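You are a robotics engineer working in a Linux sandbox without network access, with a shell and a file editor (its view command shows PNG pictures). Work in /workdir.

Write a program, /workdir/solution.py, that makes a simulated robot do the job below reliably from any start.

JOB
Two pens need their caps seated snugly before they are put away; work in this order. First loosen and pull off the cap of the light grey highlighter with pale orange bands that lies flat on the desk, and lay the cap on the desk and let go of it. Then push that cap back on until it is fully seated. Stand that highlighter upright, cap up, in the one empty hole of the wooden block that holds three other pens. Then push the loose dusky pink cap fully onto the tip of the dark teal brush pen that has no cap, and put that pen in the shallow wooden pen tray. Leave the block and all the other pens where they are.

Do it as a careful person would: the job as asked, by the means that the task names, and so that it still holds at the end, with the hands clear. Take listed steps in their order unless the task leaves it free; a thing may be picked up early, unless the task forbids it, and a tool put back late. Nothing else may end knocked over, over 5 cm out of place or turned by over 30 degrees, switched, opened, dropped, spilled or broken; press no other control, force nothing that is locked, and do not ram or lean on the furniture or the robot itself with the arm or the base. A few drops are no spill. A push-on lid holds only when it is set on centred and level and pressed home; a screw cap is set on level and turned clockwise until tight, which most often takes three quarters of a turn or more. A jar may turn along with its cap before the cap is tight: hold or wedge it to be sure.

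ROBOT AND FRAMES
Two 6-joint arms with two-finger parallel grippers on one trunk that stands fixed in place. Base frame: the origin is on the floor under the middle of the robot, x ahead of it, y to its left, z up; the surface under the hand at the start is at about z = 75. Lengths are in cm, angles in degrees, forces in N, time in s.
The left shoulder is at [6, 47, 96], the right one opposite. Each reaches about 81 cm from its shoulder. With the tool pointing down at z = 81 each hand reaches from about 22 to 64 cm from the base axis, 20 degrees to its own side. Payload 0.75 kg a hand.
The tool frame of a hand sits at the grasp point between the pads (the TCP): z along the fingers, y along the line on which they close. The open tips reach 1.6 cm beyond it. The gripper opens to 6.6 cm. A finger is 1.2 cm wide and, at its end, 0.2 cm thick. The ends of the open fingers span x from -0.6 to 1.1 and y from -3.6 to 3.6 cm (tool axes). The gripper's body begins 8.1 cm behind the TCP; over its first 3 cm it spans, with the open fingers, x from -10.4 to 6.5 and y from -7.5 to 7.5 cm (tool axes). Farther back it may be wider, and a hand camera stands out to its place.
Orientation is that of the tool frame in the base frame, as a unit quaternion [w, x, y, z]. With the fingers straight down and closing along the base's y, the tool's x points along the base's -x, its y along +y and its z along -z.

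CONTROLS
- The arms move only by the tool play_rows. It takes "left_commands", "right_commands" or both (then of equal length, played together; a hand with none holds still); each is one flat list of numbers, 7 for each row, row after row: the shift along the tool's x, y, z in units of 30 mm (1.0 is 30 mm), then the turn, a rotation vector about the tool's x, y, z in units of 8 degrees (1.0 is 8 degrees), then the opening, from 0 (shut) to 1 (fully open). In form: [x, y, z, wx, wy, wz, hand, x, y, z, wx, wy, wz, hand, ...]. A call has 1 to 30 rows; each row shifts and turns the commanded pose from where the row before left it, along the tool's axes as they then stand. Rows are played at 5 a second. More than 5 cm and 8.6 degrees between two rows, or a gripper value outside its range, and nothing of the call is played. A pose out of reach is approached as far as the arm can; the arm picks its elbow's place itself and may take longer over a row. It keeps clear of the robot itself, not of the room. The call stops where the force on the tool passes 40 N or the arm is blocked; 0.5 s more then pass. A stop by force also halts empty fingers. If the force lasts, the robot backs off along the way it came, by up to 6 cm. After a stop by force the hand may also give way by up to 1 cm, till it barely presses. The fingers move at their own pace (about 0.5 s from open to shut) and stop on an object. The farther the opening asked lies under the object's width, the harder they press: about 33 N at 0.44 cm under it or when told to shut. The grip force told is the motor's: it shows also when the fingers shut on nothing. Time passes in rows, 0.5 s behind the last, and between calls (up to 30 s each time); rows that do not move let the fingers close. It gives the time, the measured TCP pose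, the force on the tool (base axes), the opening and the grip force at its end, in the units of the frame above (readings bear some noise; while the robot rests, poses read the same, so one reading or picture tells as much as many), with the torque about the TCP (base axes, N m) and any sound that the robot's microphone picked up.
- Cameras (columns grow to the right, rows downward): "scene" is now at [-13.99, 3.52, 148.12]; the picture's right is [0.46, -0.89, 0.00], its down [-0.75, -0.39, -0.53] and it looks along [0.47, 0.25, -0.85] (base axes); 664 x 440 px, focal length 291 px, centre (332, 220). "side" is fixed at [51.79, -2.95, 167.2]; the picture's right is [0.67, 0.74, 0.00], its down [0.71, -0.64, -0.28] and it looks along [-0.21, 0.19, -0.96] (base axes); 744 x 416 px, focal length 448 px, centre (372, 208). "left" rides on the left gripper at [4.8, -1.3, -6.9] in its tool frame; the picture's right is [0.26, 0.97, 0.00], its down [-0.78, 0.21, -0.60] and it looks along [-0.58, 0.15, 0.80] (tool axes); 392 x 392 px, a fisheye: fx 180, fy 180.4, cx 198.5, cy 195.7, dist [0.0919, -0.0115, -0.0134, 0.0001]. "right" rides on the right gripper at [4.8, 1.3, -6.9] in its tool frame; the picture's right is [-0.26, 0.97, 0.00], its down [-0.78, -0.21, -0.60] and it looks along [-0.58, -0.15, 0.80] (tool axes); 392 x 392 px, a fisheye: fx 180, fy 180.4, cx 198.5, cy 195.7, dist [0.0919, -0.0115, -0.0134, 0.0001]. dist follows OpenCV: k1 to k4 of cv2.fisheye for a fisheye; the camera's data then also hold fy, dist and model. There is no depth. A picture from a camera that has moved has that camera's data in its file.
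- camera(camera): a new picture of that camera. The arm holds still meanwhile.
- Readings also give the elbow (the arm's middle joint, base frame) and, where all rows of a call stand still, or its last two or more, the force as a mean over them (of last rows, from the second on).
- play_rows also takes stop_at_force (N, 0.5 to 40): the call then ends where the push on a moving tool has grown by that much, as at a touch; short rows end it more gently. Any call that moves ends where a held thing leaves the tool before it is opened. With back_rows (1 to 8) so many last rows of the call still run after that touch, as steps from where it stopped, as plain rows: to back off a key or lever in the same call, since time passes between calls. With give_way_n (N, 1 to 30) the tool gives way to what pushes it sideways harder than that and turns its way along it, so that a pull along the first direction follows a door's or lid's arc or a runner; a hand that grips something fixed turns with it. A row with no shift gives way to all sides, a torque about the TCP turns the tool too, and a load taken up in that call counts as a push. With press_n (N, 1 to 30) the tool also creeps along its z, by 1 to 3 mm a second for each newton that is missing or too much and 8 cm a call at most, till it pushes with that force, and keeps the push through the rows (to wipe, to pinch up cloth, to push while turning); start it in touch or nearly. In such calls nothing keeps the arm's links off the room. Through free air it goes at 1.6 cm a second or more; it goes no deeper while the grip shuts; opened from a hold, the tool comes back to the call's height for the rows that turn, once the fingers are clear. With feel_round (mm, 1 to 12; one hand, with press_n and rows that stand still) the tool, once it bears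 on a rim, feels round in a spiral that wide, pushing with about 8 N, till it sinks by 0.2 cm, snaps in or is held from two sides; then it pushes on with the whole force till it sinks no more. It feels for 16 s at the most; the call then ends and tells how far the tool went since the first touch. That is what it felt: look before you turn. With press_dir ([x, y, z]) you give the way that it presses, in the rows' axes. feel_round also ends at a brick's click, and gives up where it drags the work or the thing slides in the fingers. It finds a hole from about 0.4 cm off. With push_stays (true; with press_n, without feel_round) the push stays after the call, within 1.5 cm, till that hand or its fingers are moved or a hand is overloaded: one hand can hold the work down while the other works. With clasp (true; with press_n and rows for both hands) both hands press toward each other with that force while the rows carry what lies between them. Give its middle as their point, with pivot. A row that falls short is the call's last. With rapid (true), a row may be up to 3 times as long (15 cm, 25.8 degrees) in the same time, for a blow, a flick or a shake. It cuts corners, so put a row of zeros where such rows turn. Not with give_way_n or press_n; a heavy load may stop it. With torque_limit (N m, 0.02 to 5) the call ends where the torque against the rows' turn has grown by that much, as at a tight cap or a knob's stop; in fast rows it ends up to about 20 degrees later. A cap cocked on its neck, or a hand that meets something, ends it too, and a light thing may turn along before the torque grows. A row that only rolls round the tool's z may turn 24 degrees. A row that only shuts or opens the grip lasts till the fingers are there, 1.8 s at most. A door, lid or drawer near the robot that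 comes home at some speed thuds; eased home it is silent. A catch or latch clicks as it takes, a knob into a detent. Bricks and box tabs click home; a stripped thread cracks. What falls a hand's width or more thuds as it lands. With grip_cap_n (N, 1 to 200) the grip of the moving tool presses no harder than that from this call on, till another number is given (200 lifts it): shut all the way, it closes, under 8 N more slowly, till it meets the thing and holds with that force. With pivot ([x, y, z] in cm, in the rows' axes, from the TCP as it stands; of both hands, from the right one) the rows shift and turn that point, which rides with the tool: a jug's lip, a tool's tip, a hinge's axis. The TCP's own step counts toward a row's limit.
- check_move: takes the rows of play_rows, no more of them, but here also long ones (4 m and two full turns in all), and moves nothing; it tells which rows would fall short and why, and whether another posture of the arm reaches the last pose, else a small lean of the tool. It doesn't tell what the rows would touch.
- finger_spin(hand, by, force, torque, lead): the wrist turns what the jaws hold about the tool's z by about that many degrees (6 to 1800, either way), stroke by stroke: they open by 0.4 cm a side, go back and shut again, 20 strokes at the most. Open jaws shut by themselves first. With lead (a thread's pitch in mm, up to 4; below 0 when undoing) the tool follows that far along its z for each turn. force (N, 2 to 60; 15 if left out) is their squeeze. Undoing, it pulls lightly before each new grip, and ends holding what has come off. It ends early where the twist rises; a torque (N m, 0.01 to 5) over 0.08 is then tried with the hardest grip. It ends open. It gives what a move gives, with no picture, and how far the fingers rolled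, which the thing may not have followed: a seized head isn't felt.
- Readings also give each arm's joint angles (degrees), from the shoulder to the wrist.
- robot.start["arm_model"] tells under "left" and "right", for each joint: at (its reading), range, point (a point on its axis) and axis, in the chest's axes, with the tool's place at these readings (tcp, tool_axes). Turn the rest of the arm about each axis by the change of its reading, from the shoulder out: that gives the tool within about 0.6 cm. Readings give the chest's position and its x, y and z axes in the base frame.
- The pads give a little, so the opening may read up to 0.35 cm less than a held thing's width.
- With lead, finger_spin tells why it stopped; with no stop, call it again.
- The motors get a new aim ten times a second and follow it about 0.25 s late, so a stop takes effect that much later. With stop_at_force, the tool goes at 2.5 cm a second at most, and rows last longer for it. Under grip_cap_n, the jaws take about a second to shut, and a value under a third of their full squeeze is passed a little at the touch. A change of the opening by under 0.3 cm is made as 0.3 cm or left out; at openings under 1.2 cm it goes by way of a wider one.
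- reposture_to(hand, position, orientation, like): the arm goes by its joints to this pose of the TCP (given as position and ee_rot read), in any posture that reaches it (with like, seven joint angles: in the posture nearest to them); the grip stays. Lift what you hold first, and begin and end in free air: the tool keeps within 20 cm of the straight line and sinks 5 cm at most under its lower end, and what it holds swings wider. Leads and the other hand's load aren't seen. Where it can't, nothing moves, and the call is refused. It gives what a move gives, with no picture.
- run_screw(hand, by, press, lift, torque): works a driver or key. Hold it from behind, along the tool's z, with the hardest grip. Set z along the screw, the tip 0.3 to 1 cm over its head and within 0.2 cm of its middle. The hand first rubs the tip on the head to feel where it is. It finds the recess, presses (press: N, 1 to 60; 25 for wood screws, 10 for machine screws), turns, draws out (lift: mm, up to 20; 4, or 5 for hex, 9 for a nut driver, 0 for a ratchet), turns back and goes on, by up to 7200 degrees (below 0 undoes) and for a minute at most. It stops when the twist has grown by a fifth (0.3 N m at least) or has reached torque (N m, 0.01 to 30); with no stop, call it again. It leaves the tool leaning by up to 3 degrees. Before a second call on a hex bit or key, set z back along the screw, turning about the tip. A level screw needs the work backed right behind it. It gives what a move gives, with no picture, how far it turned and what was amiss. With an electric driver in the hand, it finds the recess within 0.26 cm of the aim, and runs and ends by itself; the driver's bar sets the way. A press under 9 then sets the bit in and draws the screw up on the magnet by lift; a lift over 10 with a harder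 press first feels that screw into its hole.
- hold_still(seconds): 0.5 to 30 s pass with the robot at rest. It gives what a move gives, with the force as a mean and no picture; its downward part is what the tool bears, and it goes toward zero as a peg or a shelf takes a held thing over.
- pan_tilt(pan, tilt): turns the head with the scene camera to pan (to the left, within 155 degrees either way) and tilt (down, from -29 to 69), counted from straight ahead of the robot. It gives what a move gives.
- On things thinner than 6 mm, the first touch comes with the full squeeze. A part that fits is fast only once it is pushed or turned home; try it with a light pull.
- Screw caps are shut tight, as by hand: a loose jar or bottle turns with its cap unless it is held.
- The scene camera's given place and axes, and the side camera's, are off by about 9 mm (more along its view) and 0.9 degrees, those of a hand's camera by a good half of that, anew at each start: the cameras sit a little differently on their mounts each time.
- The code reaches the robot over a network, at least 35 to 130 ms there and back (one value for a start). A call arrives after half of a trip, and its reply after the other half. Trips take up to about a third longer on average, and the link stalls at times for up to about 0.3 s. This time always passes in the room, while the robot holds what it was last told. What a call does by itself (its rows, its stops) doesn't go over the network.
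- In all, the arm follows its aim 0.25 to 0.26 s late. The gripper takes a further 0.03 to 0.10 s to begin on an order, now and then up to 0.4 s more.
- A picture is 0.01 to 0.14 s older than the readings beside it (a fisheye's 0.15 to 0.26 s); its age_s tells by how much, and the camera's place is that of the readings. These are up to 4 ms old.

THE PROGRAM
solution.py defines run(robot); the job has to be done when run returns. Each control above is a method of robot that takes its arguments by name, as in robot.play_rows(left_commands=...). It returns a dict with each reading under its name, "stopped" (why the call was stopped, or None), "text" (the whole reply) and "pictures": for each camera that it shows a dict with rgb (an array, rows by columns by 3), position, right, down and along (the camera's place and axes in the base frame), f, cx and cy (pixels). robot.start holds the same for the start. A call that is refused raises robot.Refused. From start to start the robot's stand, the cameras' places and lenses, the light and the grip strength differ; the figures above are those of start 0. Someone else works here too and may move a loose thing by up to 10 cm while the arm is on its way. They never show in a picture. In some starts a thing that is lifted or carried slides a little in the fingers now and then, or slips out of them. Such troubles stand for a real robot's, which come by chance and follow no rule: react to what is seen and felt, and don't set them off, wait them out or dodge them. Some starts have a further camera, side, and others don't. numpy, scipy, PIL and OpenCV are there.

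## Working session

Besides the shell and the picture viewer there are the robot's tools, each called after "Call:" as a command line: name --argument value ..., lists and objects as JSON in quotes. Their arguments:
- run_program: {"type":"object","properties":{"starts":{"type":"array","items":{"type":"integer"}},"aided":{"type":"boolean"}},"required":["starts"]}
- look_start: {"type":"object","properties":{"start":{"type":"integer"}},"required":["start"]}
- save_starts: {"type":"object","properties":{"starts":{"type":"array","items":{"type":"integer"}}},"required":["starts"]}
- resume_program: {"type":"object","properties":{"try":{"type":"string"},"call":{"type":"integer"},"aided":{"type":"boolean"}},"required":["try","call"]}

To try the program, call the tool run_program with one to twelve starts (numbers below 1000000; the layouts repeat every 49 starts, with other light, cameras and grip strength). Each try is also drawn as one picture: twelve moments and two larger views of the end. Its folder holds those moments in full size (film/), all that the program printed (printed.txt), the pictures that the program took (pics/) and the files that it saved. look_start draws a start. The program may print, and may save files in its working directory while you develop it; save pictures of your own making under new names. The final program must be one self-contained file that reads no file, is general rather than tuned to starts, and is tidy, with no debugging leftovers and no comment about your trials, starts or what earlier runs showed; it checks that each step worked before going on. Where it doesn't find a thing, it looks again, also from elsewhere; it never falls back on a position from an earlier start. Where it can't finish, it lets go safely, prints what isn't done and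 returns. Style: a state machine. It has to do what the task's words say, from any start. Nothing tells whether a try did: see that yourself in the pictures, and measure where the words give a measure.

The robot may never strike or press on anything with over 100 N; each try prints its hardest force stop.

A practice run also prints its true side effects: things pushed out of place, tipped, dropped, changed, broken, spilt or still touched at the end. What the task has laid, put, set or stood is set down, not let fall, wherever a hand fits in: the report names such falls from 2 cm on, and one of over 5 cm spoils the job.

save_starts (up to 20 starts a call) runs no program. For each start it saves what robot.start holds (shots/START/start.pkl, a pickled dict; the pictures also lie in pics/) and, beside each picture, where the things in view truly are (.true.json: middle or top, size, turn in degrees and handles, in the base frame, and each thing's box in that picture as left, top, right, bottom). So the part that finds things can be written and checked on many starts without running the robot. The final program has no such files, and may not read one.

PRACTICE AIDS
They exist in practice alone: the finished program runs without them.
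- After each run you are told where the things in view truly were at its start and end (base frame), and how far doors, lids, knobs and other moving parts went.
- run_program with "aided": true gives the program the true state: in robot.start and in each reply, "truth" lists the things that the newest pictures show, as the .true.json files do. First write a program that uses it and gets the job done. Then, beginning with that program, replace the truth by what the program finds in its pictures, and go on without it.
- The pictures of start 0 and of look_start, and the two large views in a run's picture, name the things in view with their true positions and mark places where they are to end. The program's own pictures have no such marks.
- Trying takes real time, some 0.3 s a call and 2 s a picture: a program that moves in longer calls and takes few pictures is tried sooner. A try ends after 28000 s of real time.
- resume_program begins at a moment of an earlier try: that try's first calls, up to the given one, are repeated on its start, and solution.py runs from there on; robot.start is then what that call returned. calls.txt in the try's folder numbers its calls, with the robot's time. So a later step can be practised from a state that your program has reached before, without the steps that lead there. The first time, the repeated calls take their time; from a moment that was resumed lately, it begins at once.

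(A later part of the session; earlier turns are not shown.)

View /workdir/m.png

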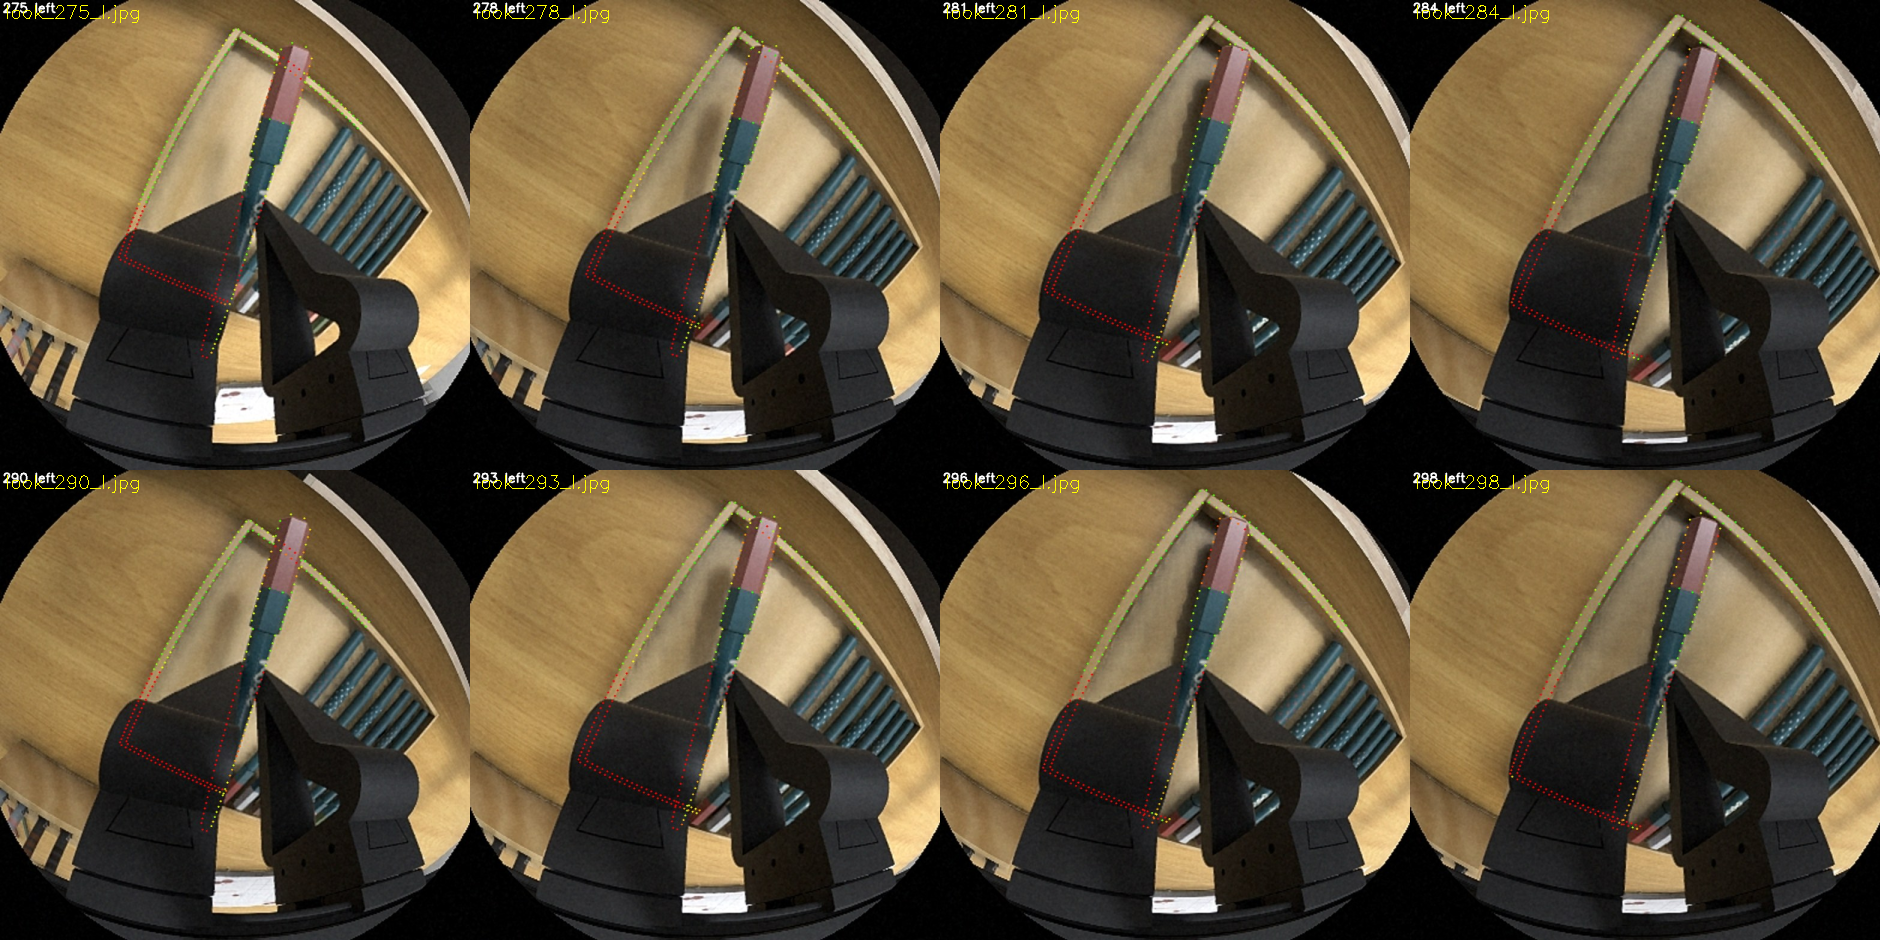

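```bash
cd /workdir/dev; wc -l p_*.py; cat p_put.py
```

```text
  295 p_arm.py
  182 p_cap.py
  225 p_find.py
  195 p_geom.py
  218 p_job.py
  190 p_put.py
  191 p_see.py
  138 p_shape.py
  299 p_work.py
 1933 total


# ---------------------------------------------------------------- putting the pens away

STANDING_GRASP = Grasp((-2.0,), -1, (28, 22))
HOLDER_FAR, HOLDER_NEAR = (1.8, 1.8, 1.2, 3, 3, 5), (0.5, 0.5, 0.5, 2, 2, 2)
HOLDER_SLACK, TRAY_FAR = (0.5, 0.5, 0.02, 0.2, 0.2, 3), (1.6, 1.0, 1.0, 2, 2, 3)


class Standing:
    """One hand stands the highlighter in the block's empty hole while the other one's camera watches from the side."""

    def __init__(self, hands, arm):
        self.hands, self.rig, self.desk = hands, hands.rig, hands.desk
        self.pen, self.arm, self.watcher = hands.desk.marker, arm, hands.rig.other(arm)
        self.behind = None  # the direction from which the hand comes

    def pen_at(self, above):
        """The pen upright, with its foot so far over the hole's mouth."""
        return Pose(self.desk.mouth() + (above - self.pen.shape.back) * UP, turning(EX, UP))

    def hand_at(self, above, behind):
        return upright(self.pen_at(above), behind) * self.pen.hold.inverse()

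    def misfit(self):
        """The pen against the hole: cm that its foot is over the mouth, cm aside at the mouth, degrees of tilt."""
        pen, mouth = self.arm.hand * self.pen.hold, self.desk.mouth()
        foot = pen.point(self.pen.shape.back * EX)
        nearest = pen.point(max(self.pen.shape.back, pen.local(mouth)[0]) * EX)
        return foot[2] - mouth[2], norm((nearest - mouth)[:2]), angle_between(pen.R[:, 0], UP)

    def plan(self):
        def ease(behind):
            return min(self.hands.ease(self.arm, self.hand_at(above, behind), 3.6) for above in (4, 0, -HOLE_DEPTH))

        free_end = self.desk.block.pose.R[:, 0] * np.sign(self.desk.hole)
        worth, self.behind = best_of((ease(way) + 4 * way @ free_end, way) for way in map(heading, range(0, 360, 10)))
        if worth < 0:
            raise Trouble("the hole is out of reach")

    def watch(self):
        """Takes the other hand's camera to where it sees the hole across the first one's line of sight."""
        arm, best = self.watcher, (-np.inf, None)
        self.plan()
        others = np.vstack([self.arm.balls(self.arm.chain.posture(self.hand_at(above, self.behind)))
                            for above in (4, -HOLE_DEPTH)])
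        for turn, spin in product((-110, -95, -80, -65, 65, 80, 95, 110), range(-60, 61, 20)):
            way = rotation(UP * rad(turn)) @ -self.behind * np.cos(rad(38)) - UP * np.sin(rad(38))
            right = unit(np.cross(way, UP))
            axes = np.column_stack([right, np.cross(way, right), way]) @ rotation(UP * rad(spin)) @ rotation(EX * -0.4)
            goal = Pose(self.desk.mouth() + 3 * UP - 20 * way, axes) * arm.mount.inverse()
            ease = self.hands.ease(arm, goal, 6.6)
            if ease > 0:
                balls = arm.balls(arm.chain.posture(goal), 6.6)
                room = min(ball_gap(balls, others), self.rig.room(balls), 5)
                cost = 0.2 * abs(abs(turn) - 90) + 0.08 * abs(spin) + self.hands.whim()
                best = best_of([best, (ease + 6 * room - cost, goal)])
        if best[1] is None:
            raise Trouble("the hole cannot be watched")
        self.rig.grip(arm, 6.6)
        self.rig.travel(arm, best[1])
        self.observe([arm], HOLDER_FAR)

    def observe(self, arms, slack):
        """Looks at the block, and with the holding hand also at the pen."""
        look, block = Look(self.rig, *arms), self.desk.block
        body = Body(block.pose, HOLDER_SLACK)
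        look.see_holder(self.watcher, block, body, slack)
        if self.arm in arms:
            depth = -self.misfit()[0]
            showing = self.pen.above_hole(depth)
            look.see_holder(self.arm, block, body, slack, 0.15 if depth > 0 else 0.3)
            look.see(self.watcher, showing, look.loads[self.arm], NEAR, 0.25, self.pen.name)
            look.see(self.arm, showing, look.loads[self.arm], (0.2, 0.08, 0.2, 0, 1, 1))
        look.keep()
        block.pose = body.pose
        self.rig.boxes = self.desk.boxes()
        return look

    def insert(self):
        """Lowers the pen into the hole by sight, going on only while it is in line."""
        rig, arm, both = self.rig, self.arm, [self.watcher, self.arm]
        self.plan()
        rig.travel(arm, self.hand_at(3.5, self.behind).shifted(2.5 * self.behind))
        self.observe(both, HOLDER_FAR)
        wanted = clear = 0.9
        for _ in range(18):
            rig.move({arm: self.hand_at(wanted, self.behind)}, 0.1, 2 if wanted > 0 else 1, wanted > 0)
            self.observe(both, HOLDER_NEAR)
            above, aside, tilt = self.misfit()
            if above < 0.65 - HOLE_DEPTH and aside < 0.5:
                return
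            if aside > 0.5 or (wanted < 0 and above > -0.3):
                wanted = clear
            elif wanted < 0 or (aside < 0.12 and tilt < 2.5):
                wanted = max(min(wanted, above) - 2.05, 0.2 - HOLE_DEPTH)
        raise Trouble(f"the {self.pen.name} does not go into the hole")

    def lift_out(self):
        """Lifts the pen clear of the block, if it is in or at the hole."""
        above, aside, _ = self.misfit()
        if above < 2 and aside < 2.5:
            self.rig.move({self.arm: self.arm.hand.shifted((2.5 - above) * UP)}, free=False)

    def let_go(self):
        """Opens the hand, draws it back, and checks that the pen stands."""
        arm = self.arm
        self.rig.play({arm: [arm.rest(arm.q)]})
        arm.load, self.pen.last_place = None, self.desk.mouth()
        self.rig.grip(arm, 3.6)
        self.rig.move({arm: arm.hand.shifted(6 * self.behind + 2 * UP)}, free=False)
        if not self.stands():
            raise Trouble(f"the {self.pen.name} does not stand in the hole")

    def stands(self):
        """Whether the watching camera shows the pen in the hole, all the way down and with its cap on."""
        view, home = self.observe([self.watcher], HOLDER_NEAR).views[self.watcher], self.pen_at(-HOLE_DEPTH)
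        score, pose = view.climb(self.pen.above_hole(HOLE_DEPTH), home, (0.3, 0.2, 0.2, 0, 2, 2))
        return score > 0.4 and norm(pose.p - home.p) < 1.0


class Laying:
    """One hand lays the brush pen on the free part of the tray's floor, by sight of the rim."""

    def __init__(self, hands, arm):
        self.hands, self.rig, self.desk = hands, hands.rig, hands.desk
        self.pen, self.arm, self.tray = hands.desk.brush, arm, hands.desk.tray.pose

    def leeway(self, pose):
        """How far the pen, at a pose in the tray's frame, is from the walls at its ends and from what is beside it."""
        points = self.pen.balls(pose)[:, :2]
        beside = min(points[:, 1].min() - self.desk.lane[0], self.desk.lane[1] - points[:, 1].max())
        return TRAY_HALF[0] - np.abs(points[:, 0]).max() - 0.5 * abs(pose.R[1, 0]), beside - self.pen.shape.radius

    def plan(self):
        """A pose for the pen in the tray's frame. Lying a little aslant, it has more room at its ends."""
        middle, best = (0, self.desk.lane.mean(), TRAY_FLOOR - TRAY_RIM + self.pen.shape.radius), (-np.inf, None)
        for slant, turn in product(range(-22, 23, 2), (0, 180)):
            pose = slid(level(middle, slant + turn), -self.pen.shape.centre[0])
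            ends, beside = self.leeway(pose)
            ease = self.hands.ease(self.arm, self.tray * pose * self.pen.hold.inverse())
            if beside > 0.5 and ease > 1:
                best = best_of([best, (min(ends, beside - 0.2) + 0.01 * ease, pose)])
        if best[1] is None:
            raise Trouble("the tray has no free place in reach")
        return best[1]

    def observe(self, far):
        """Looks at the rim around the free lane. From afar, the search starts at several places across the tray."""
        look, tray = Look(self.rig, self.arm), self.desk.tray
        slack, sweep = (TRAY_FAR, (0, -1.5, 1.5, -3, 3)) if far else (HOLDER_NEAR, (0,))
        score, seen = best_of(look.views[self.arm].climb(tray.shape, self.tray.shifted(by * self.tray.R[:, 1]), slack)
                              for by in sweep)
        if score < 0.33:
            raise Trouble("the tray does not show where it should be")
        body = Body(self.tray, (*slack[:2], *HOLDER_SLACK[2:]))
        look.add(self.arm, tray.shape, body, seen)
        if self.arm.load:
            look.see_load(self.arm)
        look.keep()
        self.tray = body.pose
        return look

    def lay(self):
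        """Comes down by sight, and lets go only where it feels the floor and not the rim."""
        rig, arm, pen, place = self.rig, self.arm, self.pen, self.plan()

        def hand_at(above):
            return (self.tray * place).shifted(above * UP) * pen.hold.inverse()

        rig.travel(arm, hand_at(7.0), hand_at(0))
        for _ in range(2):
            for above in (4.2, 2.8, 1.8, 1.5):
                self.observe(far=above > 2)
                rig.move({arm: hand_at(above)}, 0.15, 2)
            if self.hands.lower(arm, self.tray * place) < 0.95:
                self.hands.release(arm, self.tray * place)
                return self.check()
            rig.move({arm: hand_at(7.0)}, free=False)
        raise Trouble(f"the {pen.name} does not go down into the tray")

    def check(self):
        """From above the tray: that the capped pen lies within its walls."""
        pen = self.pen
        look, body = self.observe(far=True), Body(pen.pose, (1, 1, 0.3, 0, 3, 5))
        look.see(self.arm, pen.shape, body, (1, 1, 0.3, 0, 2, 4), 0.45, pen.name)
        pen.pose = body.pose
        pen.last_place = pen.middle
        if not inside(pen.balls(pen.pose)[:, :3], self.tray, TRAY_HALF + 0.2).all():
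            raise Trouble(f"the {pen.name} lies on the tray's rim")
```

```bash
cd /workdir/dev; cat p_job.py
```

```text
# ---------------------------------------------------------------- the job

class Job:
    """The state machine. Each state does one step, checks it and names the next state.

    prepare, survey, uncap, lay_cap, recap, stand, clear,
    survey, cap_brush, put_in_tray, clear,
    survey, review, inspect, clear.
    After any trouble: recover, clear, survey, and on with the first step that is not done.
    """

    STEPS = {"uncap": "pull the cap off the highlighter", "lay_cap": "lay that cap on the desk",
             "recap": "push that cap back on", "stand": "stand the highlighter in the block",
             "cap_brush": "push the pink cap onto the brush pen", "put_in_tray": "put the brush pen in the tray",
             "review": "see that the brush pen lies in the tray", "inspect": "see that the highlighter still stands"}
    TRIES = 6

    def __init__(self, robot):
        self.robot, self.desk = robot, Desk()
        self.rig = Rig(robot, self.desk.boxes())
        self.hands = Hands(self.rig, self.desk)
        self.left, self.right = self.rig.arms
        self.todo, self.failures = list(self.STEPS), Counter()
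        self.troubles = (Trouble, robot.Refused, np.linalg.LinAlgError)

    def run(self):
        state = "prepare"
        while state:
            self.hands.failures = self.failures[len(self.todo)]
            try:
                state = getattr(self, state)()
            except self.troubles as trouble:
                print(f"{state}: {trouble}")
                self.failures[len(self.todo)] += 1
                state = "recover" if self.failures[len(self.todo)] < self.TRIES else "give_up"

    def done(self, step):
        self.todo.remove(step)
        return self.todo[0] if self.todo else "clear"

    def pen(self):
        """The pen that the next step is about."""
        return self.desk.marker if "stand" in self.todo else self.desk.brush

    def views(self):
        """Views of the desk: from the head, turned this way and that, then from the hands."""
        for pan, tilt in ((5, 52), (-15, 60), (25, 60)):
            self.rig.read(self.robot.pan_tilt(pan=pan, tilt=tilt))
            picture = self.robot.camera(camera="scene")["pictures"]["scene"]
            yield View(picture, Body(camera_pose(picture)))
        for arm, y in ((self.right, -12), (self.left, 24), (self.right, 0)):
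            self.rig.grip(arm, 6.6)
            self.rig.travel(arm, Pose((36, y, 101), grasp_frame(EX, -UP, 30)))
            yield Look(self.rig, arm).views[arm]
            self.rig.park(arm)

    def prepare(self):
        """Takes the hands out of the head's sight and finds how their cameras sit."""
        start = self.robot.start
        for arm in self.rig.arms:
            self.rig.grip(arm, 6.6)
            self.rig.park(arm)
            calibrate(arm, [(start["pictures"][arm.side], start[arm.side + "_gripper_width"]),
                            (self.robot.camera(camera=arm.side)["pictures"][arm.side], arm.width)])
        return "survey"

    def survey(self):
        """Finds the block, the tray and the loose things that the next step needs."""
        desk, pen = self.desk, self.pen()
        for thing in desk.things():
            thing.pose = None
        desk.tray.known = False
        wanted = [pen] if pen.capped or pen.in_doubt else [pen, pen.cap]
        for count, view in enumerate(self.views()):
            if count == 0:
                desk.bare = TopView(view, 0).bare()
            if not desk.find_holders(view):
                continue
            self.rig.boxes = desk.boxes(filled=pen is desk.brush)
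            if all([thing.pose or desk.find(thing, view) for thing in wanted]):
                return "examine" if pen.in_doubt else self.todo[0]
        missing = [holder for holder in (desk.block, desk.tray) if not holder.known]
        missing += [thing for thing in wanted if thing.pose is None]
        raise Trouble(f"the {missing[0].name} is not to be seen")

    def examine(self):
        """Looks from close by whether a pen that left the fingers has its cap on."""
        pen = self.pen()
        self.hands.hover(pen, self.hands.any_pick(pen))
        capping = {"stand": "recap", "put_in_tray": "cap_brush"}.get(self.todo[0])
        if capping and not pen.capped:
            self.todo.insert(0, capping)
        return "clear"

    def uncap(self):
        marker = self.desk.marker
        self.hands.take(self.right, marker)
        if marker.capped:
            capping = Capping(self.hands, marker, self.right)
            capping.clasp()
            capping.pull_off()
        return self.done("uncap")

    def lay_cap(self):
        cap = self.desk.marker.cap
        self.hands.take(self.left, cap)
        self.hands.lay(self.left, (self.left, cap.grasp))
        return self.done("lay_cap")

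    def seat_cap(self, pen, arm):
        """Ends with the capped pen in an arm's hand. A cap that may be only loosely on is first taken off."""
        capping, other = Capping(self.hands, pen, arm), self.rig.other(arm)
        if not pen.capped:
            self.hands.bring_in_reach(other, pen.cap, pen.cap.grasp)
        self.hands.take(arm, pen)
        if pen.capped:
            capping.clasp()
            capping.pull_off()
        else:
            self.hands.take(other, pen.cap)
            capping.meet()
        capping.thread()
        capping.press()

    def recap(self):
        self.seat_cap(self.desk.marker, self.right)
        return self.done("recap")

    def stand(self):
        arm, standing = self.right, Standing(self.hands, self.right)
        if arm.load:
            self.rig.park(self.left)
            self.hands.lay(arm, (arm, STANDING_GRASP))
        self.hands.take(arm, self.desk.marker, STANDING_GRASP)
        standing.watch()
        standing.insert()
        standing.let_go()
        self.done("stand")
        return "clear"

    def cap_brush(self):
        self.seat_cap(self.desk.brush, self.left)
        return self.done("cap_brush")

    def put_in_tray(self):
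        self.rig.park(self.right)
        self.hands.take(self.left, self.desk.brush)
        Laying(self.hands, self.left).lay()
        self.done("put_in_tray")
        return "clear"

    def review(self):
        """Checks that the survey has shown the whole brush pen in the tray."""
        pen = self.desk.brush
        if not inside(pen.balls(pen.pose)[:, :3], self.desk.tray.pose, TRAY_HALF + [0.8, 0]).all():
            self.todo.insert(0, "put_in_tray")
            raise Trouble("the brush pen does not lie in the tray")
        return self.done("review")

    def inspect(self):
        """Looks from close by whether the highlighter stands in the block."""
        standing = Standing(self.hands, self.right)
        standing.watch()
        if not standing.stands():
            self.desk.marker.last_place = None
            if "stand" not in self.todo:
                self.todo.insert(0, "stand")
            raise Trouble("the highlighter does not stand in the block")
        self.done(self.todo[0])
        return "clear"

    def clear(self):
        """Takes the empty hands away from the things and out of the head's sight."""
        self.rig.boxes = self.desk.boxes(filled=True)
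        for arm in self.rig.arms:
            self.rig.park(arm)
        if not self.todo:
            return None
        at_hole = self.todo[0] == "inspect" or self.todo[0] == "stand" and self.desk.marker_at_hole()
        return "inspect" if at_hole else "survey"

    def recover(self):
        """Parts what the hands hold from whatever it is in, and lays it on the desk."""
        rig, hands = self.rig, self.hands
        rig.read(self.robot.hold_still(seconds=0.5))
        rig.boxes = self.desk.boxes(filled=True)
        for arm in rig.arms:
            if arm.load and arm.width < 0.4:
                hands.lose(arm)
        for arm in rig.arms:
            if not arm.load:
                rig.withdraw(arm)
            elif isinstance(arm.load, Pen) and Capping(hands, arm.load, arm).joined():
                Capping(hands, arm.load, arm).draw_apart()
            elif arm.load is self.desk.marker:
                Standing(hands, arm).lift_out()
        for arm in sorted(rig.arms, key=lambda arm: bool(arm.load)):
            if arm.load:
                hands.lay(arm)
            rig.park(arm)
        return "clear"

    def give_up(self):
        """Lets go of what is still held, on the desk, and tells what is left."""
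        with suppress(*self.troubles):
            self.recover()
        for arm in self.rig.arms:
            with suppress(*self.troubles):
                if arm.load:
                    self.hands.lay_here(arm)
                self.rig.park(arm)
        print("Not done:", "; ".join(self.STEPS[step] for step in self.todo) or "take the hands away")


def run(robot):
    Job(robot).run()
```

```bash
cd /workdir/dev; cat p_shape.py; diff bak4/p_shape.py p_shape.py
```

```text
# ---------------------------------------------------------------- what the things look like

# Colours, as steps in colour_features from that of the desk.
WOOD, PALE, SHADE = (0, 0, 0), (-0.06, 0.1, 0.04), (0, -0.01, -0.12)
HOLLOW, BLACK = (0.06, -0.1, -0.22), (-0.25, 0.3, -0.4)
GREY, ORANGE, SLATE, STEEL = (-0.3, 0.4, 0.1), (0.03, 0.13, 0.08), (-0.32, 0.36, -0.11), (-0.3, 0.32, 0.1)
TEAL, PINK, NIB, DARK = (-0.58, 0.43, -0.17), (0.14, 0.25, -0.1), (0.02, 0.07, -0.2), (0, 0.08, -0.24)


class Outline:
    """Straight edges (start, end, step in colour, probe depth); seen from outside, they run clockwise."""

    def __init__(self, edges, spacing):
        rows = []
        for start, end, contrast, depth in edges:
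            start, end = np.array(start, float), np.array(end, float)
            count = max(round(norm(end - start) / (spacing * depth)), 2)
            rows += [(start + (end - start) * (k + 0.5) / count, unit(end - start), contrast, depth)
                     for k in range(count)]
        self.points, self.tangents, self.contrast, self.depth = (np.array(part, np.float32) for part in zip(*rows))
        self.weight, self.centre = np.ones(len(rows), np.float32), self.points.mean(axis=0)

    def edges(self, eyes):
        size = (len(eyes), *self.points.shape)
        return np.broadcast_to(self.points, size), np.broadcast_to(self.tangents, size)


def rectangle(middle, half, contrast, depth):
    corners = np.array([(1, 1, 0), (1, -1, 0), (-1, -1, 0), (-1, 1, 0)]) * [*half, 0] + middle
    return [(corners[k - 1], corners[k], contrast, depth) for k in range(4)]


class Group:
    """Several shapes as one: (shape, pose, weight)."""

    def __init__(self, parts):
        self.parts, self.centre = parts, parts[0][0].centre
        self.contrast = np.concatenate([shape.contrast for shape, _, _ in parts])
        self.depth = np.concatenate([shape.depth for shape, _, _ in parts])
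        self.weight = np.concatenate([shape.weight * weight for shape, _, weight in parts])

    def edges(self, eyes):
        found = [(pose, *shape.edges(pose.local(eyes))) for shape, pose, _ in self.parts]
        return (np.hstack([pose.point(points) for pose, points, _ in found]).astype(np.float32),
                np.hstack([tangents @ pose.R.T for pose, _, tangents in found]).astype(np.float32))


class Rod:
    """A round thing along x, made of pieces (from x, to x, radius there, radius here, colour).

    A pen has its origin at its shoulder and a cap at its mouth, so that both have one pose when the cap is seated.
    behind and before are the colours beyond its two ends, None for an end that does not show. Where it lies alone,
    sides that run on beyond its ends count against it.
    """

    def __init__(self, pieces, behind=WOOD, before=WOOD, alone=False):
        self.pieces, self.back, self.front = pieces, pieces[0][0], pieces[-1][1]
        self.centre, self.radius = EX * (self.back + self.front) / 2, max(piece[2] for piece in pieces)
        rows = []  # x, radius, angle from the eye, slope, facing (0 side, 1 ring, 2 end), contrast, depth, weight
        for k, (start, end, first, last, colour) in enumerate(pieces):
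            count = max(round((end - start) / (0.35 if end > -4 else 0.6)), 1)
            for share in (np.arange(count) + 0.5) / count:
                radius = first + share * (last - first)
                rows += [(start + share * (end - start), radius, side * 90, (last - first) / (end - start), 0,
                          colour, min(0.6 * radius, 0.25), 1.0) for side in (1, -1)]
            beyond = pieces[k + 1][4] if k + 1 < len(pieces) else before or colour
            depth = min(0.25, 0.45 * min(piece[1] - piece[0] for piece in pieces[k:k + 2]))
            rows += [(end, last, turn, 0, 2 if beyond is WOOD else 1, np.subtract(colour, beyond), depth, 2.0)
                     for turn in (-25, 25)]
        rows += [(self.back, pieces[0][2], turn, 0, -2 if behind is WOOD else -1,
                  np.subtract(pieces[0][4], behind or pieces[0][4]), 0.25, 2.0) for turn in (-25, 25)]
        if alone:
            rows += [(end + way * beyond, self.radius, side * 90, 0, 0, piece[4], 0.25, -3.0)
                     for end, way, piece in ((self.back, -1, pieces[0]), (self.front, 1, pieces[-1]))
                     for beyond, side in product((0.9, 1.3, 1.7, 2.1), (1, -1))]
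        self.x, self.r, turn, self.slope, self.facing, self.contrast, self.depth, self.weight = (
            np.array(part, np.float32) for part in zip(*(row for row in rows if norm(row[5]) > 0.2)))
        self.turn = rad(turn)

    def edges(self, eyes):
        ring = self.facing != 0
        far = np.hypot(eyes[:, 1], eyes[:, 2])[:, None]
        end_on = (np.abs(self.facing) == 2) & ((eyes[:, :1] - self.x) * self.facing > 0)
        turn = np.where(ring, self.turn + np.pi * end_on, self.turn * (1 - np.minimum(self.r / far, 0.5) / 1.57))
        turn = (turn + np.arctan2(eyes[:, 2], eyes[:, 1])[:, None]).astype(np.float32)
        cos, sin, zero = np.cos(turn), np.sin(turn), np.zeros_like(turn)
        around = np.stack([zero, -sin, cos], -1) * (np.sign(self.facing) * (1 - 2 * end_on))[..., None]
        lengthwise = np.stack([zero + 1, self.slope * cos, self.slope * sin], -1) * -np.sign(self.turn)[:, None]
        return (np.stack([self.x + zero, self.r * cos, self.r * sin], -1),
                np.where(ring[:, None], around, lengthwise).astype(np.float32))


FINGER_EDGE = np.array([(1.46, 1.56, -1.5), (0.83, 0.26, 1.6), (0.83, 0, 1.6), (-0.13, 0, 1.6), (-1.98, 0.51, -3.5)])
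FINGER_HULL = np.vstack([FINGER_EDGE, [(1.46, 0.31, -1.5), (1.9, 0.7, -4.5), (2.0, 3.6, -3.2), (-3.5, 1.0, -8),
                                       (-3.5, 4.0, -8)]])


def fingertips(width):
    """The silhouette of both fingertips in the tool's frame."""
    edges = []
    for sign in (1, -1):
        corners = (FINGER_EDGE + [0, width / 2, 0]) * [1, sign, 1]
        edges += [(*corners[first:first + 2][::-sign], BLACK, 0.12) for first in (0, 2, 3)]
    return Outline(edges, 2.5)


MARKER_BARREL = [(-10.0, -9.4, 0.48, 0.54, GREY), (-9.4, -2.75, 0.54, 0.55, GREY), (-2.75, -2.13, 0.55, 0.55, ORANGE),
                 (-2.13, -1.81, 0.55, 0.55, GREY), (-1.81, -1.19, 0.55, 0.55, ORANGE), (-1.19, -0.87, 0.55, 0.55, GREY),
                 (-0.87, -0.25, 0.55, 0.55, ORANGE), (-0.25, 0.0, 0.55, 0.55, GREY)]
MARKER_TIP = [(0.0, 0.9, 0.44, 0.42, GREY), (0.9, 1.75, 0.42, 0.27, GREY), (1.75, 2.35, 0.18, 0.18, ORANGE)]
MARKER_CAP = [(0.0, 2.75, 0.55, 0.55, SLATE), (2.75, 3.13, 0.55, 0.55, STEEL), (3.13, 3.6, 0.55, 0.53, SLATE)]
BRUSH_BARREL = [(-14.05, -8.0, 0.38, 0.5, TEAL), (-8.0, 0.0, 0.5, 0.5, TEAL)]
BRUSH_TIP = [(0.0, 1.3, 0.42, 0.42, TEAL), (1.3, 2.7, 0.42, 0.22, TEAL), (2.7, 3.85, 0.2, 0.05, NIB)]
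BRUSH_CAP = [(0.0, 1.6, 0.64, 0.64, TEAL), (1.6, 4.8, 0.64, 0.64, PINK)]

BLOCK_HALF, HOLE_DEPTH, PENS_ABOVE = np.array([5.6, 2.3, 2.9]), 5.4, 8.2
HOLES = np.array([-3.9, -1.3, 1.3, 3.9])
TRAY_HALF, TRAY_FLOOR, TRAY_RIM = np.array([9.9, 12.0]), 0.5, 1.6


def block_shape(empty):
    """The block's top with one hole empty, and pens in the others. Its origin is the middle of the top."""
    pen = Rod([(0.4, PENS_ABOVE, 0.52, 0.55, DARK)])
    hole = Outline(rectangle(EX * empty, (0.7, 0.7), HOLLOW, 0.15), 1.5)
    return Group([(Outline(rectangle(np.zeros(3), BLOCK_HALF[:2], PALE, 0.25), 2.5), HERE, 1.0), (hole, HERE, 1.5)]
                 + [(pen, Pose(EX * x, turning(EX, UP)), 0.4) for x in HOLES if x != empty])


def tray_shape(start, end, spacing):
    """The tray's rim, from where to where across it. Its origin is the middle of the rim."""
    edges = []
    for half, contrast in ((TRAY_HALF + 0.5, PALE), (TRAY_HALF, SHADE)):
        low, high = max(start, -half[1]), min(end, half[1])
        part = rectangle(EY * (low + high) / 2, (half[0], (high - low) / 2), contrast, 0.15)
        edges += [edge for edge in part if edge[0][1] != edge[1][1] or abs(edge[0][1]) > half[1] - 0.01]
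    return Outline(edges, spacing)
131,132c131,138
< TRAY_SHAPE = Outline(rectangle(np.zeros(3), TRAY_HALF + 0.5, PALE, 0.15)
<                      + rectangle(np.zeros(3), TRAY_HALF, SHADE, 0.15), 8.0)
---
> def tray_shape(start, end, spacing):
>     """The tray's rim, from where to where across it. Its origin is the middle of the rim."""
>     edges = []
>     for half, contrast in ((TRAY_HALF + 0.5, PALE), (TRAY_HALF, SHADE)):
>         low, high = max(start, -half[1]), min(end, half[1])
>         part = rectangle(EY * (low + high) / 2, (half[0], (high - low) / 2), contrast, 0.15)
>         edges += [edge for edge in part if edge[0][1] != edge[1][1] or abs(edge[0][1]) > half[1] - 0.01]
>     return Outline(edges, spacing)
```

```bash
cd /workdir/dev; cat p_work.py
```

```text
# ---------------------------------------------------------------- looking with the hands

HAND_SLACK, HOLD_SLACK = (0.8, 0.8, 0.8, 3, 3, 3), (0.4, 0.08, 0.15, 0, 3, 1.2)
FAR, NEAR, IN_HAND = (1.8, 1.8, 1.2, 0, 4, 5), (0.7, 0.6, 0.6, 0, 3, 3), (0.9, 0.08, 0.2, 0, 5, 1.2)
SURE = 0.6  # the share of its outline that a thing has to show before it is picked up


class Look:
    """Pictures from hand cameras, and the hands and their loads as bodies that the pictures place."""

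    def __init__(self, rig, *arms):
        self.hands = {arm: Body(arm.hand, HAND_SLACK) for arm in arms}
        self.views, self.loads, self.sights = {}, {}, []
        for arm in arms:
            picture = rig.robot.camera(camera=arm.side)["pictures"][arm.side]
            self.views[arm] = View(picture, Body(arm.mount, parent=self.hands[arm]))
            for sign in (1, -1):
                self.views[arm].hide(arm.hand.point((FINGER_HULL + EY * arm.width / 2) * [1, sign, 1]))
            if arm.load:
                self.loads[arm] = self.held(arm.load, self.hands[arm])

    @staticmethod
    def held(thing, hand):
        """A held thing as a body. It may slide in the fingers, but tends to keep the angle at which it was taken."""
        grip = Body(slid(thing.first_hold, thing.first_hold.local(PINCH)[0]), HOLD_SLACK, hand)
        pinched = thing.hold.local(PINCH)[0]
        grip.pose = slid(thing.hold, pinched)
        return Body(slid(HERE, -pinched), parent=grip)

    def add(self, arm, shape, body, seen):
        """Fits all bodies anew, with a shape that shows in one hand's picture as if it were at a pose."""
        sight = Sight(self.views[arm], shape, body)
        sight.measure(seen, 2.5)
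        self.sights.append(sight)
        fit(self.sights)

    def see(self, arm, shape, body, slack, least=0.0, name=None):
        """Looks for a shape about its body, and adds it if it shows so well. One with a name has to."""
        score, seen = self.views[arm].climb(shape, body.place(), slack)
        if score >= least:
            self.add(arm, shape, body, seen)
        elif name:
            raise Trouble(f"the {name} does not show where it should be")
        return score >= least

    def see_holder(self, arm, holder, body, slack, least=0.3):
        holder.known = False
        holder.known = self.see(arm, holder.shape, body, slack, least, holder.name)

    def see_load(self, arm, shape=None):
        return self.see(arm, shape or arm.load.shape, self.loads[arm], IN_HAND, 0.25, arm.load.name)

    def keep(self):
        """Takes over what the pictures have shown of the hands and their holds."""
        for arm, hand in self.hands.items():
            arm.bias = arm.pose.inverse() * hand.pose
            if arm.load:
                arm.load.hold = upright(hand.pose.inverse() * self.loads[arm].place(), -UP)


def calibrate(arm, sightings):
    """Finds how a hand's camera sits on its mount from the fingertips in its pictures: (picture, opening)."""
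    slack = (0.5, 0.5, 0.5, 0.3, 0.3, 0.3)
    tool = Body(HERE, slack)
    sights = [Sight(View(picture, Body(arm.mount)), fingertips(width), tool) for picture, width in sightings]
    for sight in sights:
        sight.measure(sight.view.climb(sight.shape, HERE, slack)[1], 2.5)
    fit(sights)
    arm.mount = tool.pose.inverse() * arm.mount


# ---------------------------------------------------------------- picking up and laying down

def hold_for(place, facing, lean):
    """The pose of a rod in a hand that pinches it at a place along it."""
    axes = grasp_frame(facing * EX, -UP, lean)
    return Pose(place * EX - axes @ PINCH, axes).inverse()


def centred(hold, depth=None):
    """A hold as the shut fingers leave it: midway between them, and maybe at a depth beyond PINCH."""
    pinched = hold.local(PINCH)[0]
    axis = unit(hold.R[:, 0] * [1, 0, 1])
    middle = hold.point(pinched * EX) * [1, 0, 1]
    pose = upright(Pose(middle, np.column_stack([axis, EY, np.cross(axis, EY)])), -UP)
    return slid(pose if depth is None else Pose(PINCH - depth * pose.R[:, 2], pose.R), -pinched)


Pick = namedtuple("Pick", "ease arm hold roll")


class Hands:
    """Picks things up from the desk and lays them down."""

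    def __init__(self, rig, desk):
        self.rig, self.desk = rig, desk
        self.chance, self.failures = np.random.default_rng(0), 0

    def whim(self):
        """A little chance in the choice among good ways, so that a step that has failed is tried another way."""
        return 3.0 * min(self.failures, 2) * self.chance.uniform()

    def ease(self, arm, goal, width=None):
        """How well an arm can take a pose: the degrees left to its limits, less where it comes near something."""
        q = arm.chain.posture(goal)
        if q is None:
            return -90.0
        room = self.rig.room(arm.balls(q, width, loaded=False), but="tray")
        return min(arm.chain.margin(q), 20.0) - 15 * max(0.0, 1.2 - room)

    def plan_pick(self, arm, pose, grasp):
        """The easiest way to pinch a rod that lies at a pose."""
        best = Pick(-np.inf, arm, None, 0)
        for (rank, place), lean, roll in product(enumerate(grasp.places), grasp.leans, (0, 10, -10, 18, -18)):
            cost = 2.0 * rank + 0.25 * (28 - lean) + 0.35 * abs(roll) + self.whim()
            if 20 - cost > best.ease:
                hold, rod = hold_for(place, grasp.facing, lean), rolled(upright(pose, UP), roll)
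                ease = min(self.ease(arm, rod.shifted(above * rod.R[:, 2]) * hold.inverse(), width)
                           for above, width in ((0, 2.4), (8, 5.5)))
                worth = min(ease, 8) + 0.2 * ease + 8 - cost
                if ease > 1 and worth > best.ease:
                    best = Pick(worth, arm, hold, roll)
        return best

    @staticmethod
    def match(view, thing):
        """The best match of a thing about its pose, either way round: score, capped, pose as thought, pose as seen."""
        matches = []
        for capped, turned in product(thing.forms if thing.in_doubt else [thing.capped], (False, True)):
            shape, mark = thing.forms[capped]
            thought = thing.pose.turned(rotation(UP * np.pi * turned), thing.middle)
            score, seen = view.climb(shape, thought, FAR)
            matches.append(((score + view.rate(mark, seen)) / 2 - 0.03 * turned, capped, thought, seen))
        return best_of(matches)

    def recognise(self, arm, thing):
        """From above a thing: checks that it is the right one, and finds how it lies."""
        look = Look(self.rig, arm)
        view = look.views[arm]
        score, capped, thought, seen = self.match(view, thing)
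        if score < SURE:
            thing.in_doubt = True
            score, capped, thought, seen = self.match(view, thing)
        if score < SURE:
            thing.wrong_places.append(thing.middle)
            if self.desk.find(thing, view, thing.middle):
                score, capped, thought, seen = self.match(view, thing)
        if score < SURE:
            raise Trouble(f"the {thing.name} does not lie where it was seen")
        thing.capped, thing.in_doubt, thing.wrong_places = capped, False, []
        body = Body(thought, (1.0, 1.0, 0.03, 0, 0.5, 4))
        look.add(arm, thing.shape, body, seen)
        look.keep()
        thing.pose = body.pose
        thing.last_place = thing.middle

    def over(self, thing, pick, above):
        rod = rolled(upright(thing.pose, UP), pick.roll)
        return rod.shifted(above * rod.R[:, 2]) * pick.hold.inverse()

    def hover(self, thing, pick):
        """Goes over a thing and looks. Tells whether it is as it was thought to be."""
        arm, goal, capped = pick.arm, self.over(thing, pick, 8), thing.capped
        self.rig.grip(arm, 5.5)
        self.rig.travel(arm, goal, self.over(thing, pick, 0))
        self.recognise(arm, thing)
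        far, turn = goal.gap(self.over(thing, pick, 8))
        in_reach = arm.chain.margin(arm.chain.posture(self.over(thing, pick, 0) * arm.bias.inverse())) > 0
        return far < 3 and turn < 12 and in_reach and capped == thing.capped

    def pinch(self, thing, pick):
        """Comes down on a thing by sight, shuts the fingers with their tips on the desk and lifts it."""
        rig, arm = self.rig, pick.arm
        for above, width in ((3.5, 4.5), (1.3, 2.8)):
            rig.grip(arm, width)
            rig.move({arm: self.over(thing, pick, above)}, 0.25, 2)
            look, body = Look(rig, arm), Body(thing.pose, (0.3, 0.3, 0.03, 0, 0.5, 2))
            look.see(arm, thing.shape, body, NEAR, 0.45, thing.name)
            look.keep()
            thing.pose = body.pose
        rig.move({arm: self.over(thing, pick, 1.0)}, 0.15, 2)
        rig.move({arm: self.over(thing, pick, -0.1)}, free=False)
        rig.play({arm: [arm.rest(arm.q, -8 * UP)] * 2})
        rig.grip(arm, 0)
        thing.hold = thing.first_hold = centred(arm.hand.inverse() * thing.pose, 0.1)
        thing.pose = None
        if not 0.6 < arm.width < 1.7:
            raise Trouble(f"the fingers missed the {thing.name}")
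        arm.load = thing
        rig.move({arm: arm.hand.shifted(4.5 * UP)}, free=False)
        look = Look(rig, arm)
        look.see_load(arm)
        look.keep()

    def any_pick(self, thing):
        """The easiest way for any empty hand to pinch a thing anywhere."""
        shape = thing.shape
        places = shape.centre[0] + np.array([0, -0.25, 0.25, -0.45, 0.45]) * (shape.front - shape.back - 2)
        pick = best_of(self.plan_pick(arm, thing.pose, Grasp(places, facing))
                       for arm in self.rig.arms if not arm.load for facing in (1, -1))
        if pick[0] == -np.inf:
            thing.wrong_places.append(thing.middle)
            raise Trouble(f"the {thing.name} is out of reach")
        return pick

    def bring_in_reach(self, arm, thing, grasp):
        """Where an arm cannot pinch a thing as it lies, any hand lays it elsewhere."""
        if thing.pose is None:
            raise Trouble(f"the {thing.name} has yet to be found")
        for _ in range(4):
            if self.plan_pick(arm, thing.pose, grasp).hold:
                return
            pick = self.any_pick(thing)
            if self.hover(thing, pick):
                self.pinch(thing, pick)
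                self.lay(pick.arm, (arm, grasp))
        raise Trouble(f"the {thing.name} cannot be brought in reach")

    def take(self, arm, thing, grasp=None):
        grasp = grasp or thing.grasp
        for _ in range(4):
            if arm.load is not thing:
                self.bring_in_reach(arm, thing, grasp)
                pick = self.plan_pick(arm, thing.pose, grasp)
                if self.hover(thing, pick):
                    self.pinch(thing, pick)
        if arm.load is not thing:
            raise Trouble(f"the {thing.name} is not as it was seen")

    @staticmethod
    def lose(arm):
        """Notes that an arm's load has left the fingers."""
        thing, arm.load = arm.load, None
        thing.last_place, thing.in_doubt = (arm.hand * thing.hold).point(thing.shape.centre), True

    def free_place(self, arm, then):
        """A pose on the open desk for an arm's load, from which (arm, grasp) can take it again."""
        thing, other = arm.load, self.rig.other(arm)
        clearance, others, now = self.desk.clearance(), other.balls(other.q), (arm.hand * thing.hold).p
        options = []
        for x, y, turn in product(range(26, 50, 3), range(-30, 50, 3), range(0, 360, 30)):
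            pose = slid(level((x, y, DESK + thing.shape.radius), turn), -thing.shape.centre[0])
            room = clearance(thing.balls(pose)).min()
            if room > 3:
                options.append((2 * min(room, 7) - 0.15 * norm(pose.p - now) + self.whim(), pose))
        best = (-np.inf, None)
        for worth, pose in sorted(options, key=lambda option: -option[0]):
            if worth + 20 < best[0] + 4:
                break
            goal = pose * thing.hold.inverse()
            ease = self.ease(arm, goal)
            if ease < 2 or worth + ease < best[0]:
                continue
            crowded = ball_gap(arm.balls(arm.chain.posture(goal)), others) < 3
            worth += min(ease, self.plan_pick(then[0], pose, then[1]).ease) - 4 * crowded
            best = best_of([best, (worth, pose)])
        if best[1] is None:
            raise Trouble(f"there is no place for the {thing.name}")
        return best[1]

    def lay(self, arm, then=None):
        """Lays an arm's load on the open desk."""
        thing = arm.load
        pose = self.free_place(arm, then or (arm, Grasp((thing.hold.local(PINCH)[0],), np.sign(thing.hold.R[0, 0]))))
        self.rig.travel(arm, pose.shifted(3.5 * UP) * thing.hold.inverse(), pose * thing.hold.inverse())
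        self.set_down(arm, pose)
        self.recognise(arm, thing)

    def lay_here(self, arm):
        """Lays an arm's load on whatever is under it."""
        thing = arm.load
        now = arm.hand * thing.hold
        pose = level(np.r_[now.p[:2], DESK + thing.shape.radius], np.degrees(np.arctan2(now.R[1, 0], now.R[0, 0])))
        self.rig.move({arm: Pose(now.p, pose.R) * thing.hold.inverse()}, free=False)
        self.set_down(arm, pose)

    def set_down(self, arm, pose):
        self.lower(arm, pose)
        self.release(arm, pose)

    def lower(self, arm, pose):
        """Lowers an arm's load till it rests near a pose. Tells how far above that pose the fingers hold it."""
        goal = pose * arm.load.hold.inverse()
        if not self.rig.touch_down(arm, goal, 3.5):
            raise Trouble(f"nothing bears the {arm.load.name}")
        return arm.hand.point(PINCH)[2] - goal.point(PINCH)[2]

    def release(self, arm, pose):
        """Lets go of a load that rests near a pose, and rises."""
        thing = arm.load
        lying = arm.hand * thing.hold
        arm.bias = arm.pose.inverse() * arm.hand.shifted(UP * (pose.p[2] - lying.point(thing.shape.centre)[2]))
        thing.pose, arm.load = Pose(np.r_[lying.p[:2], pose.p[2]], pose.R), None
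        self.rig.grip(arm, arm.width + 1.2)
        self.rig.move({arm: arm.hand.shifted(3 * UP)}, free=False)
        self.rig.grip(arm, 5.5)
        self.rig.move({arm: arm.hand.shifted(3 * UP)})
```

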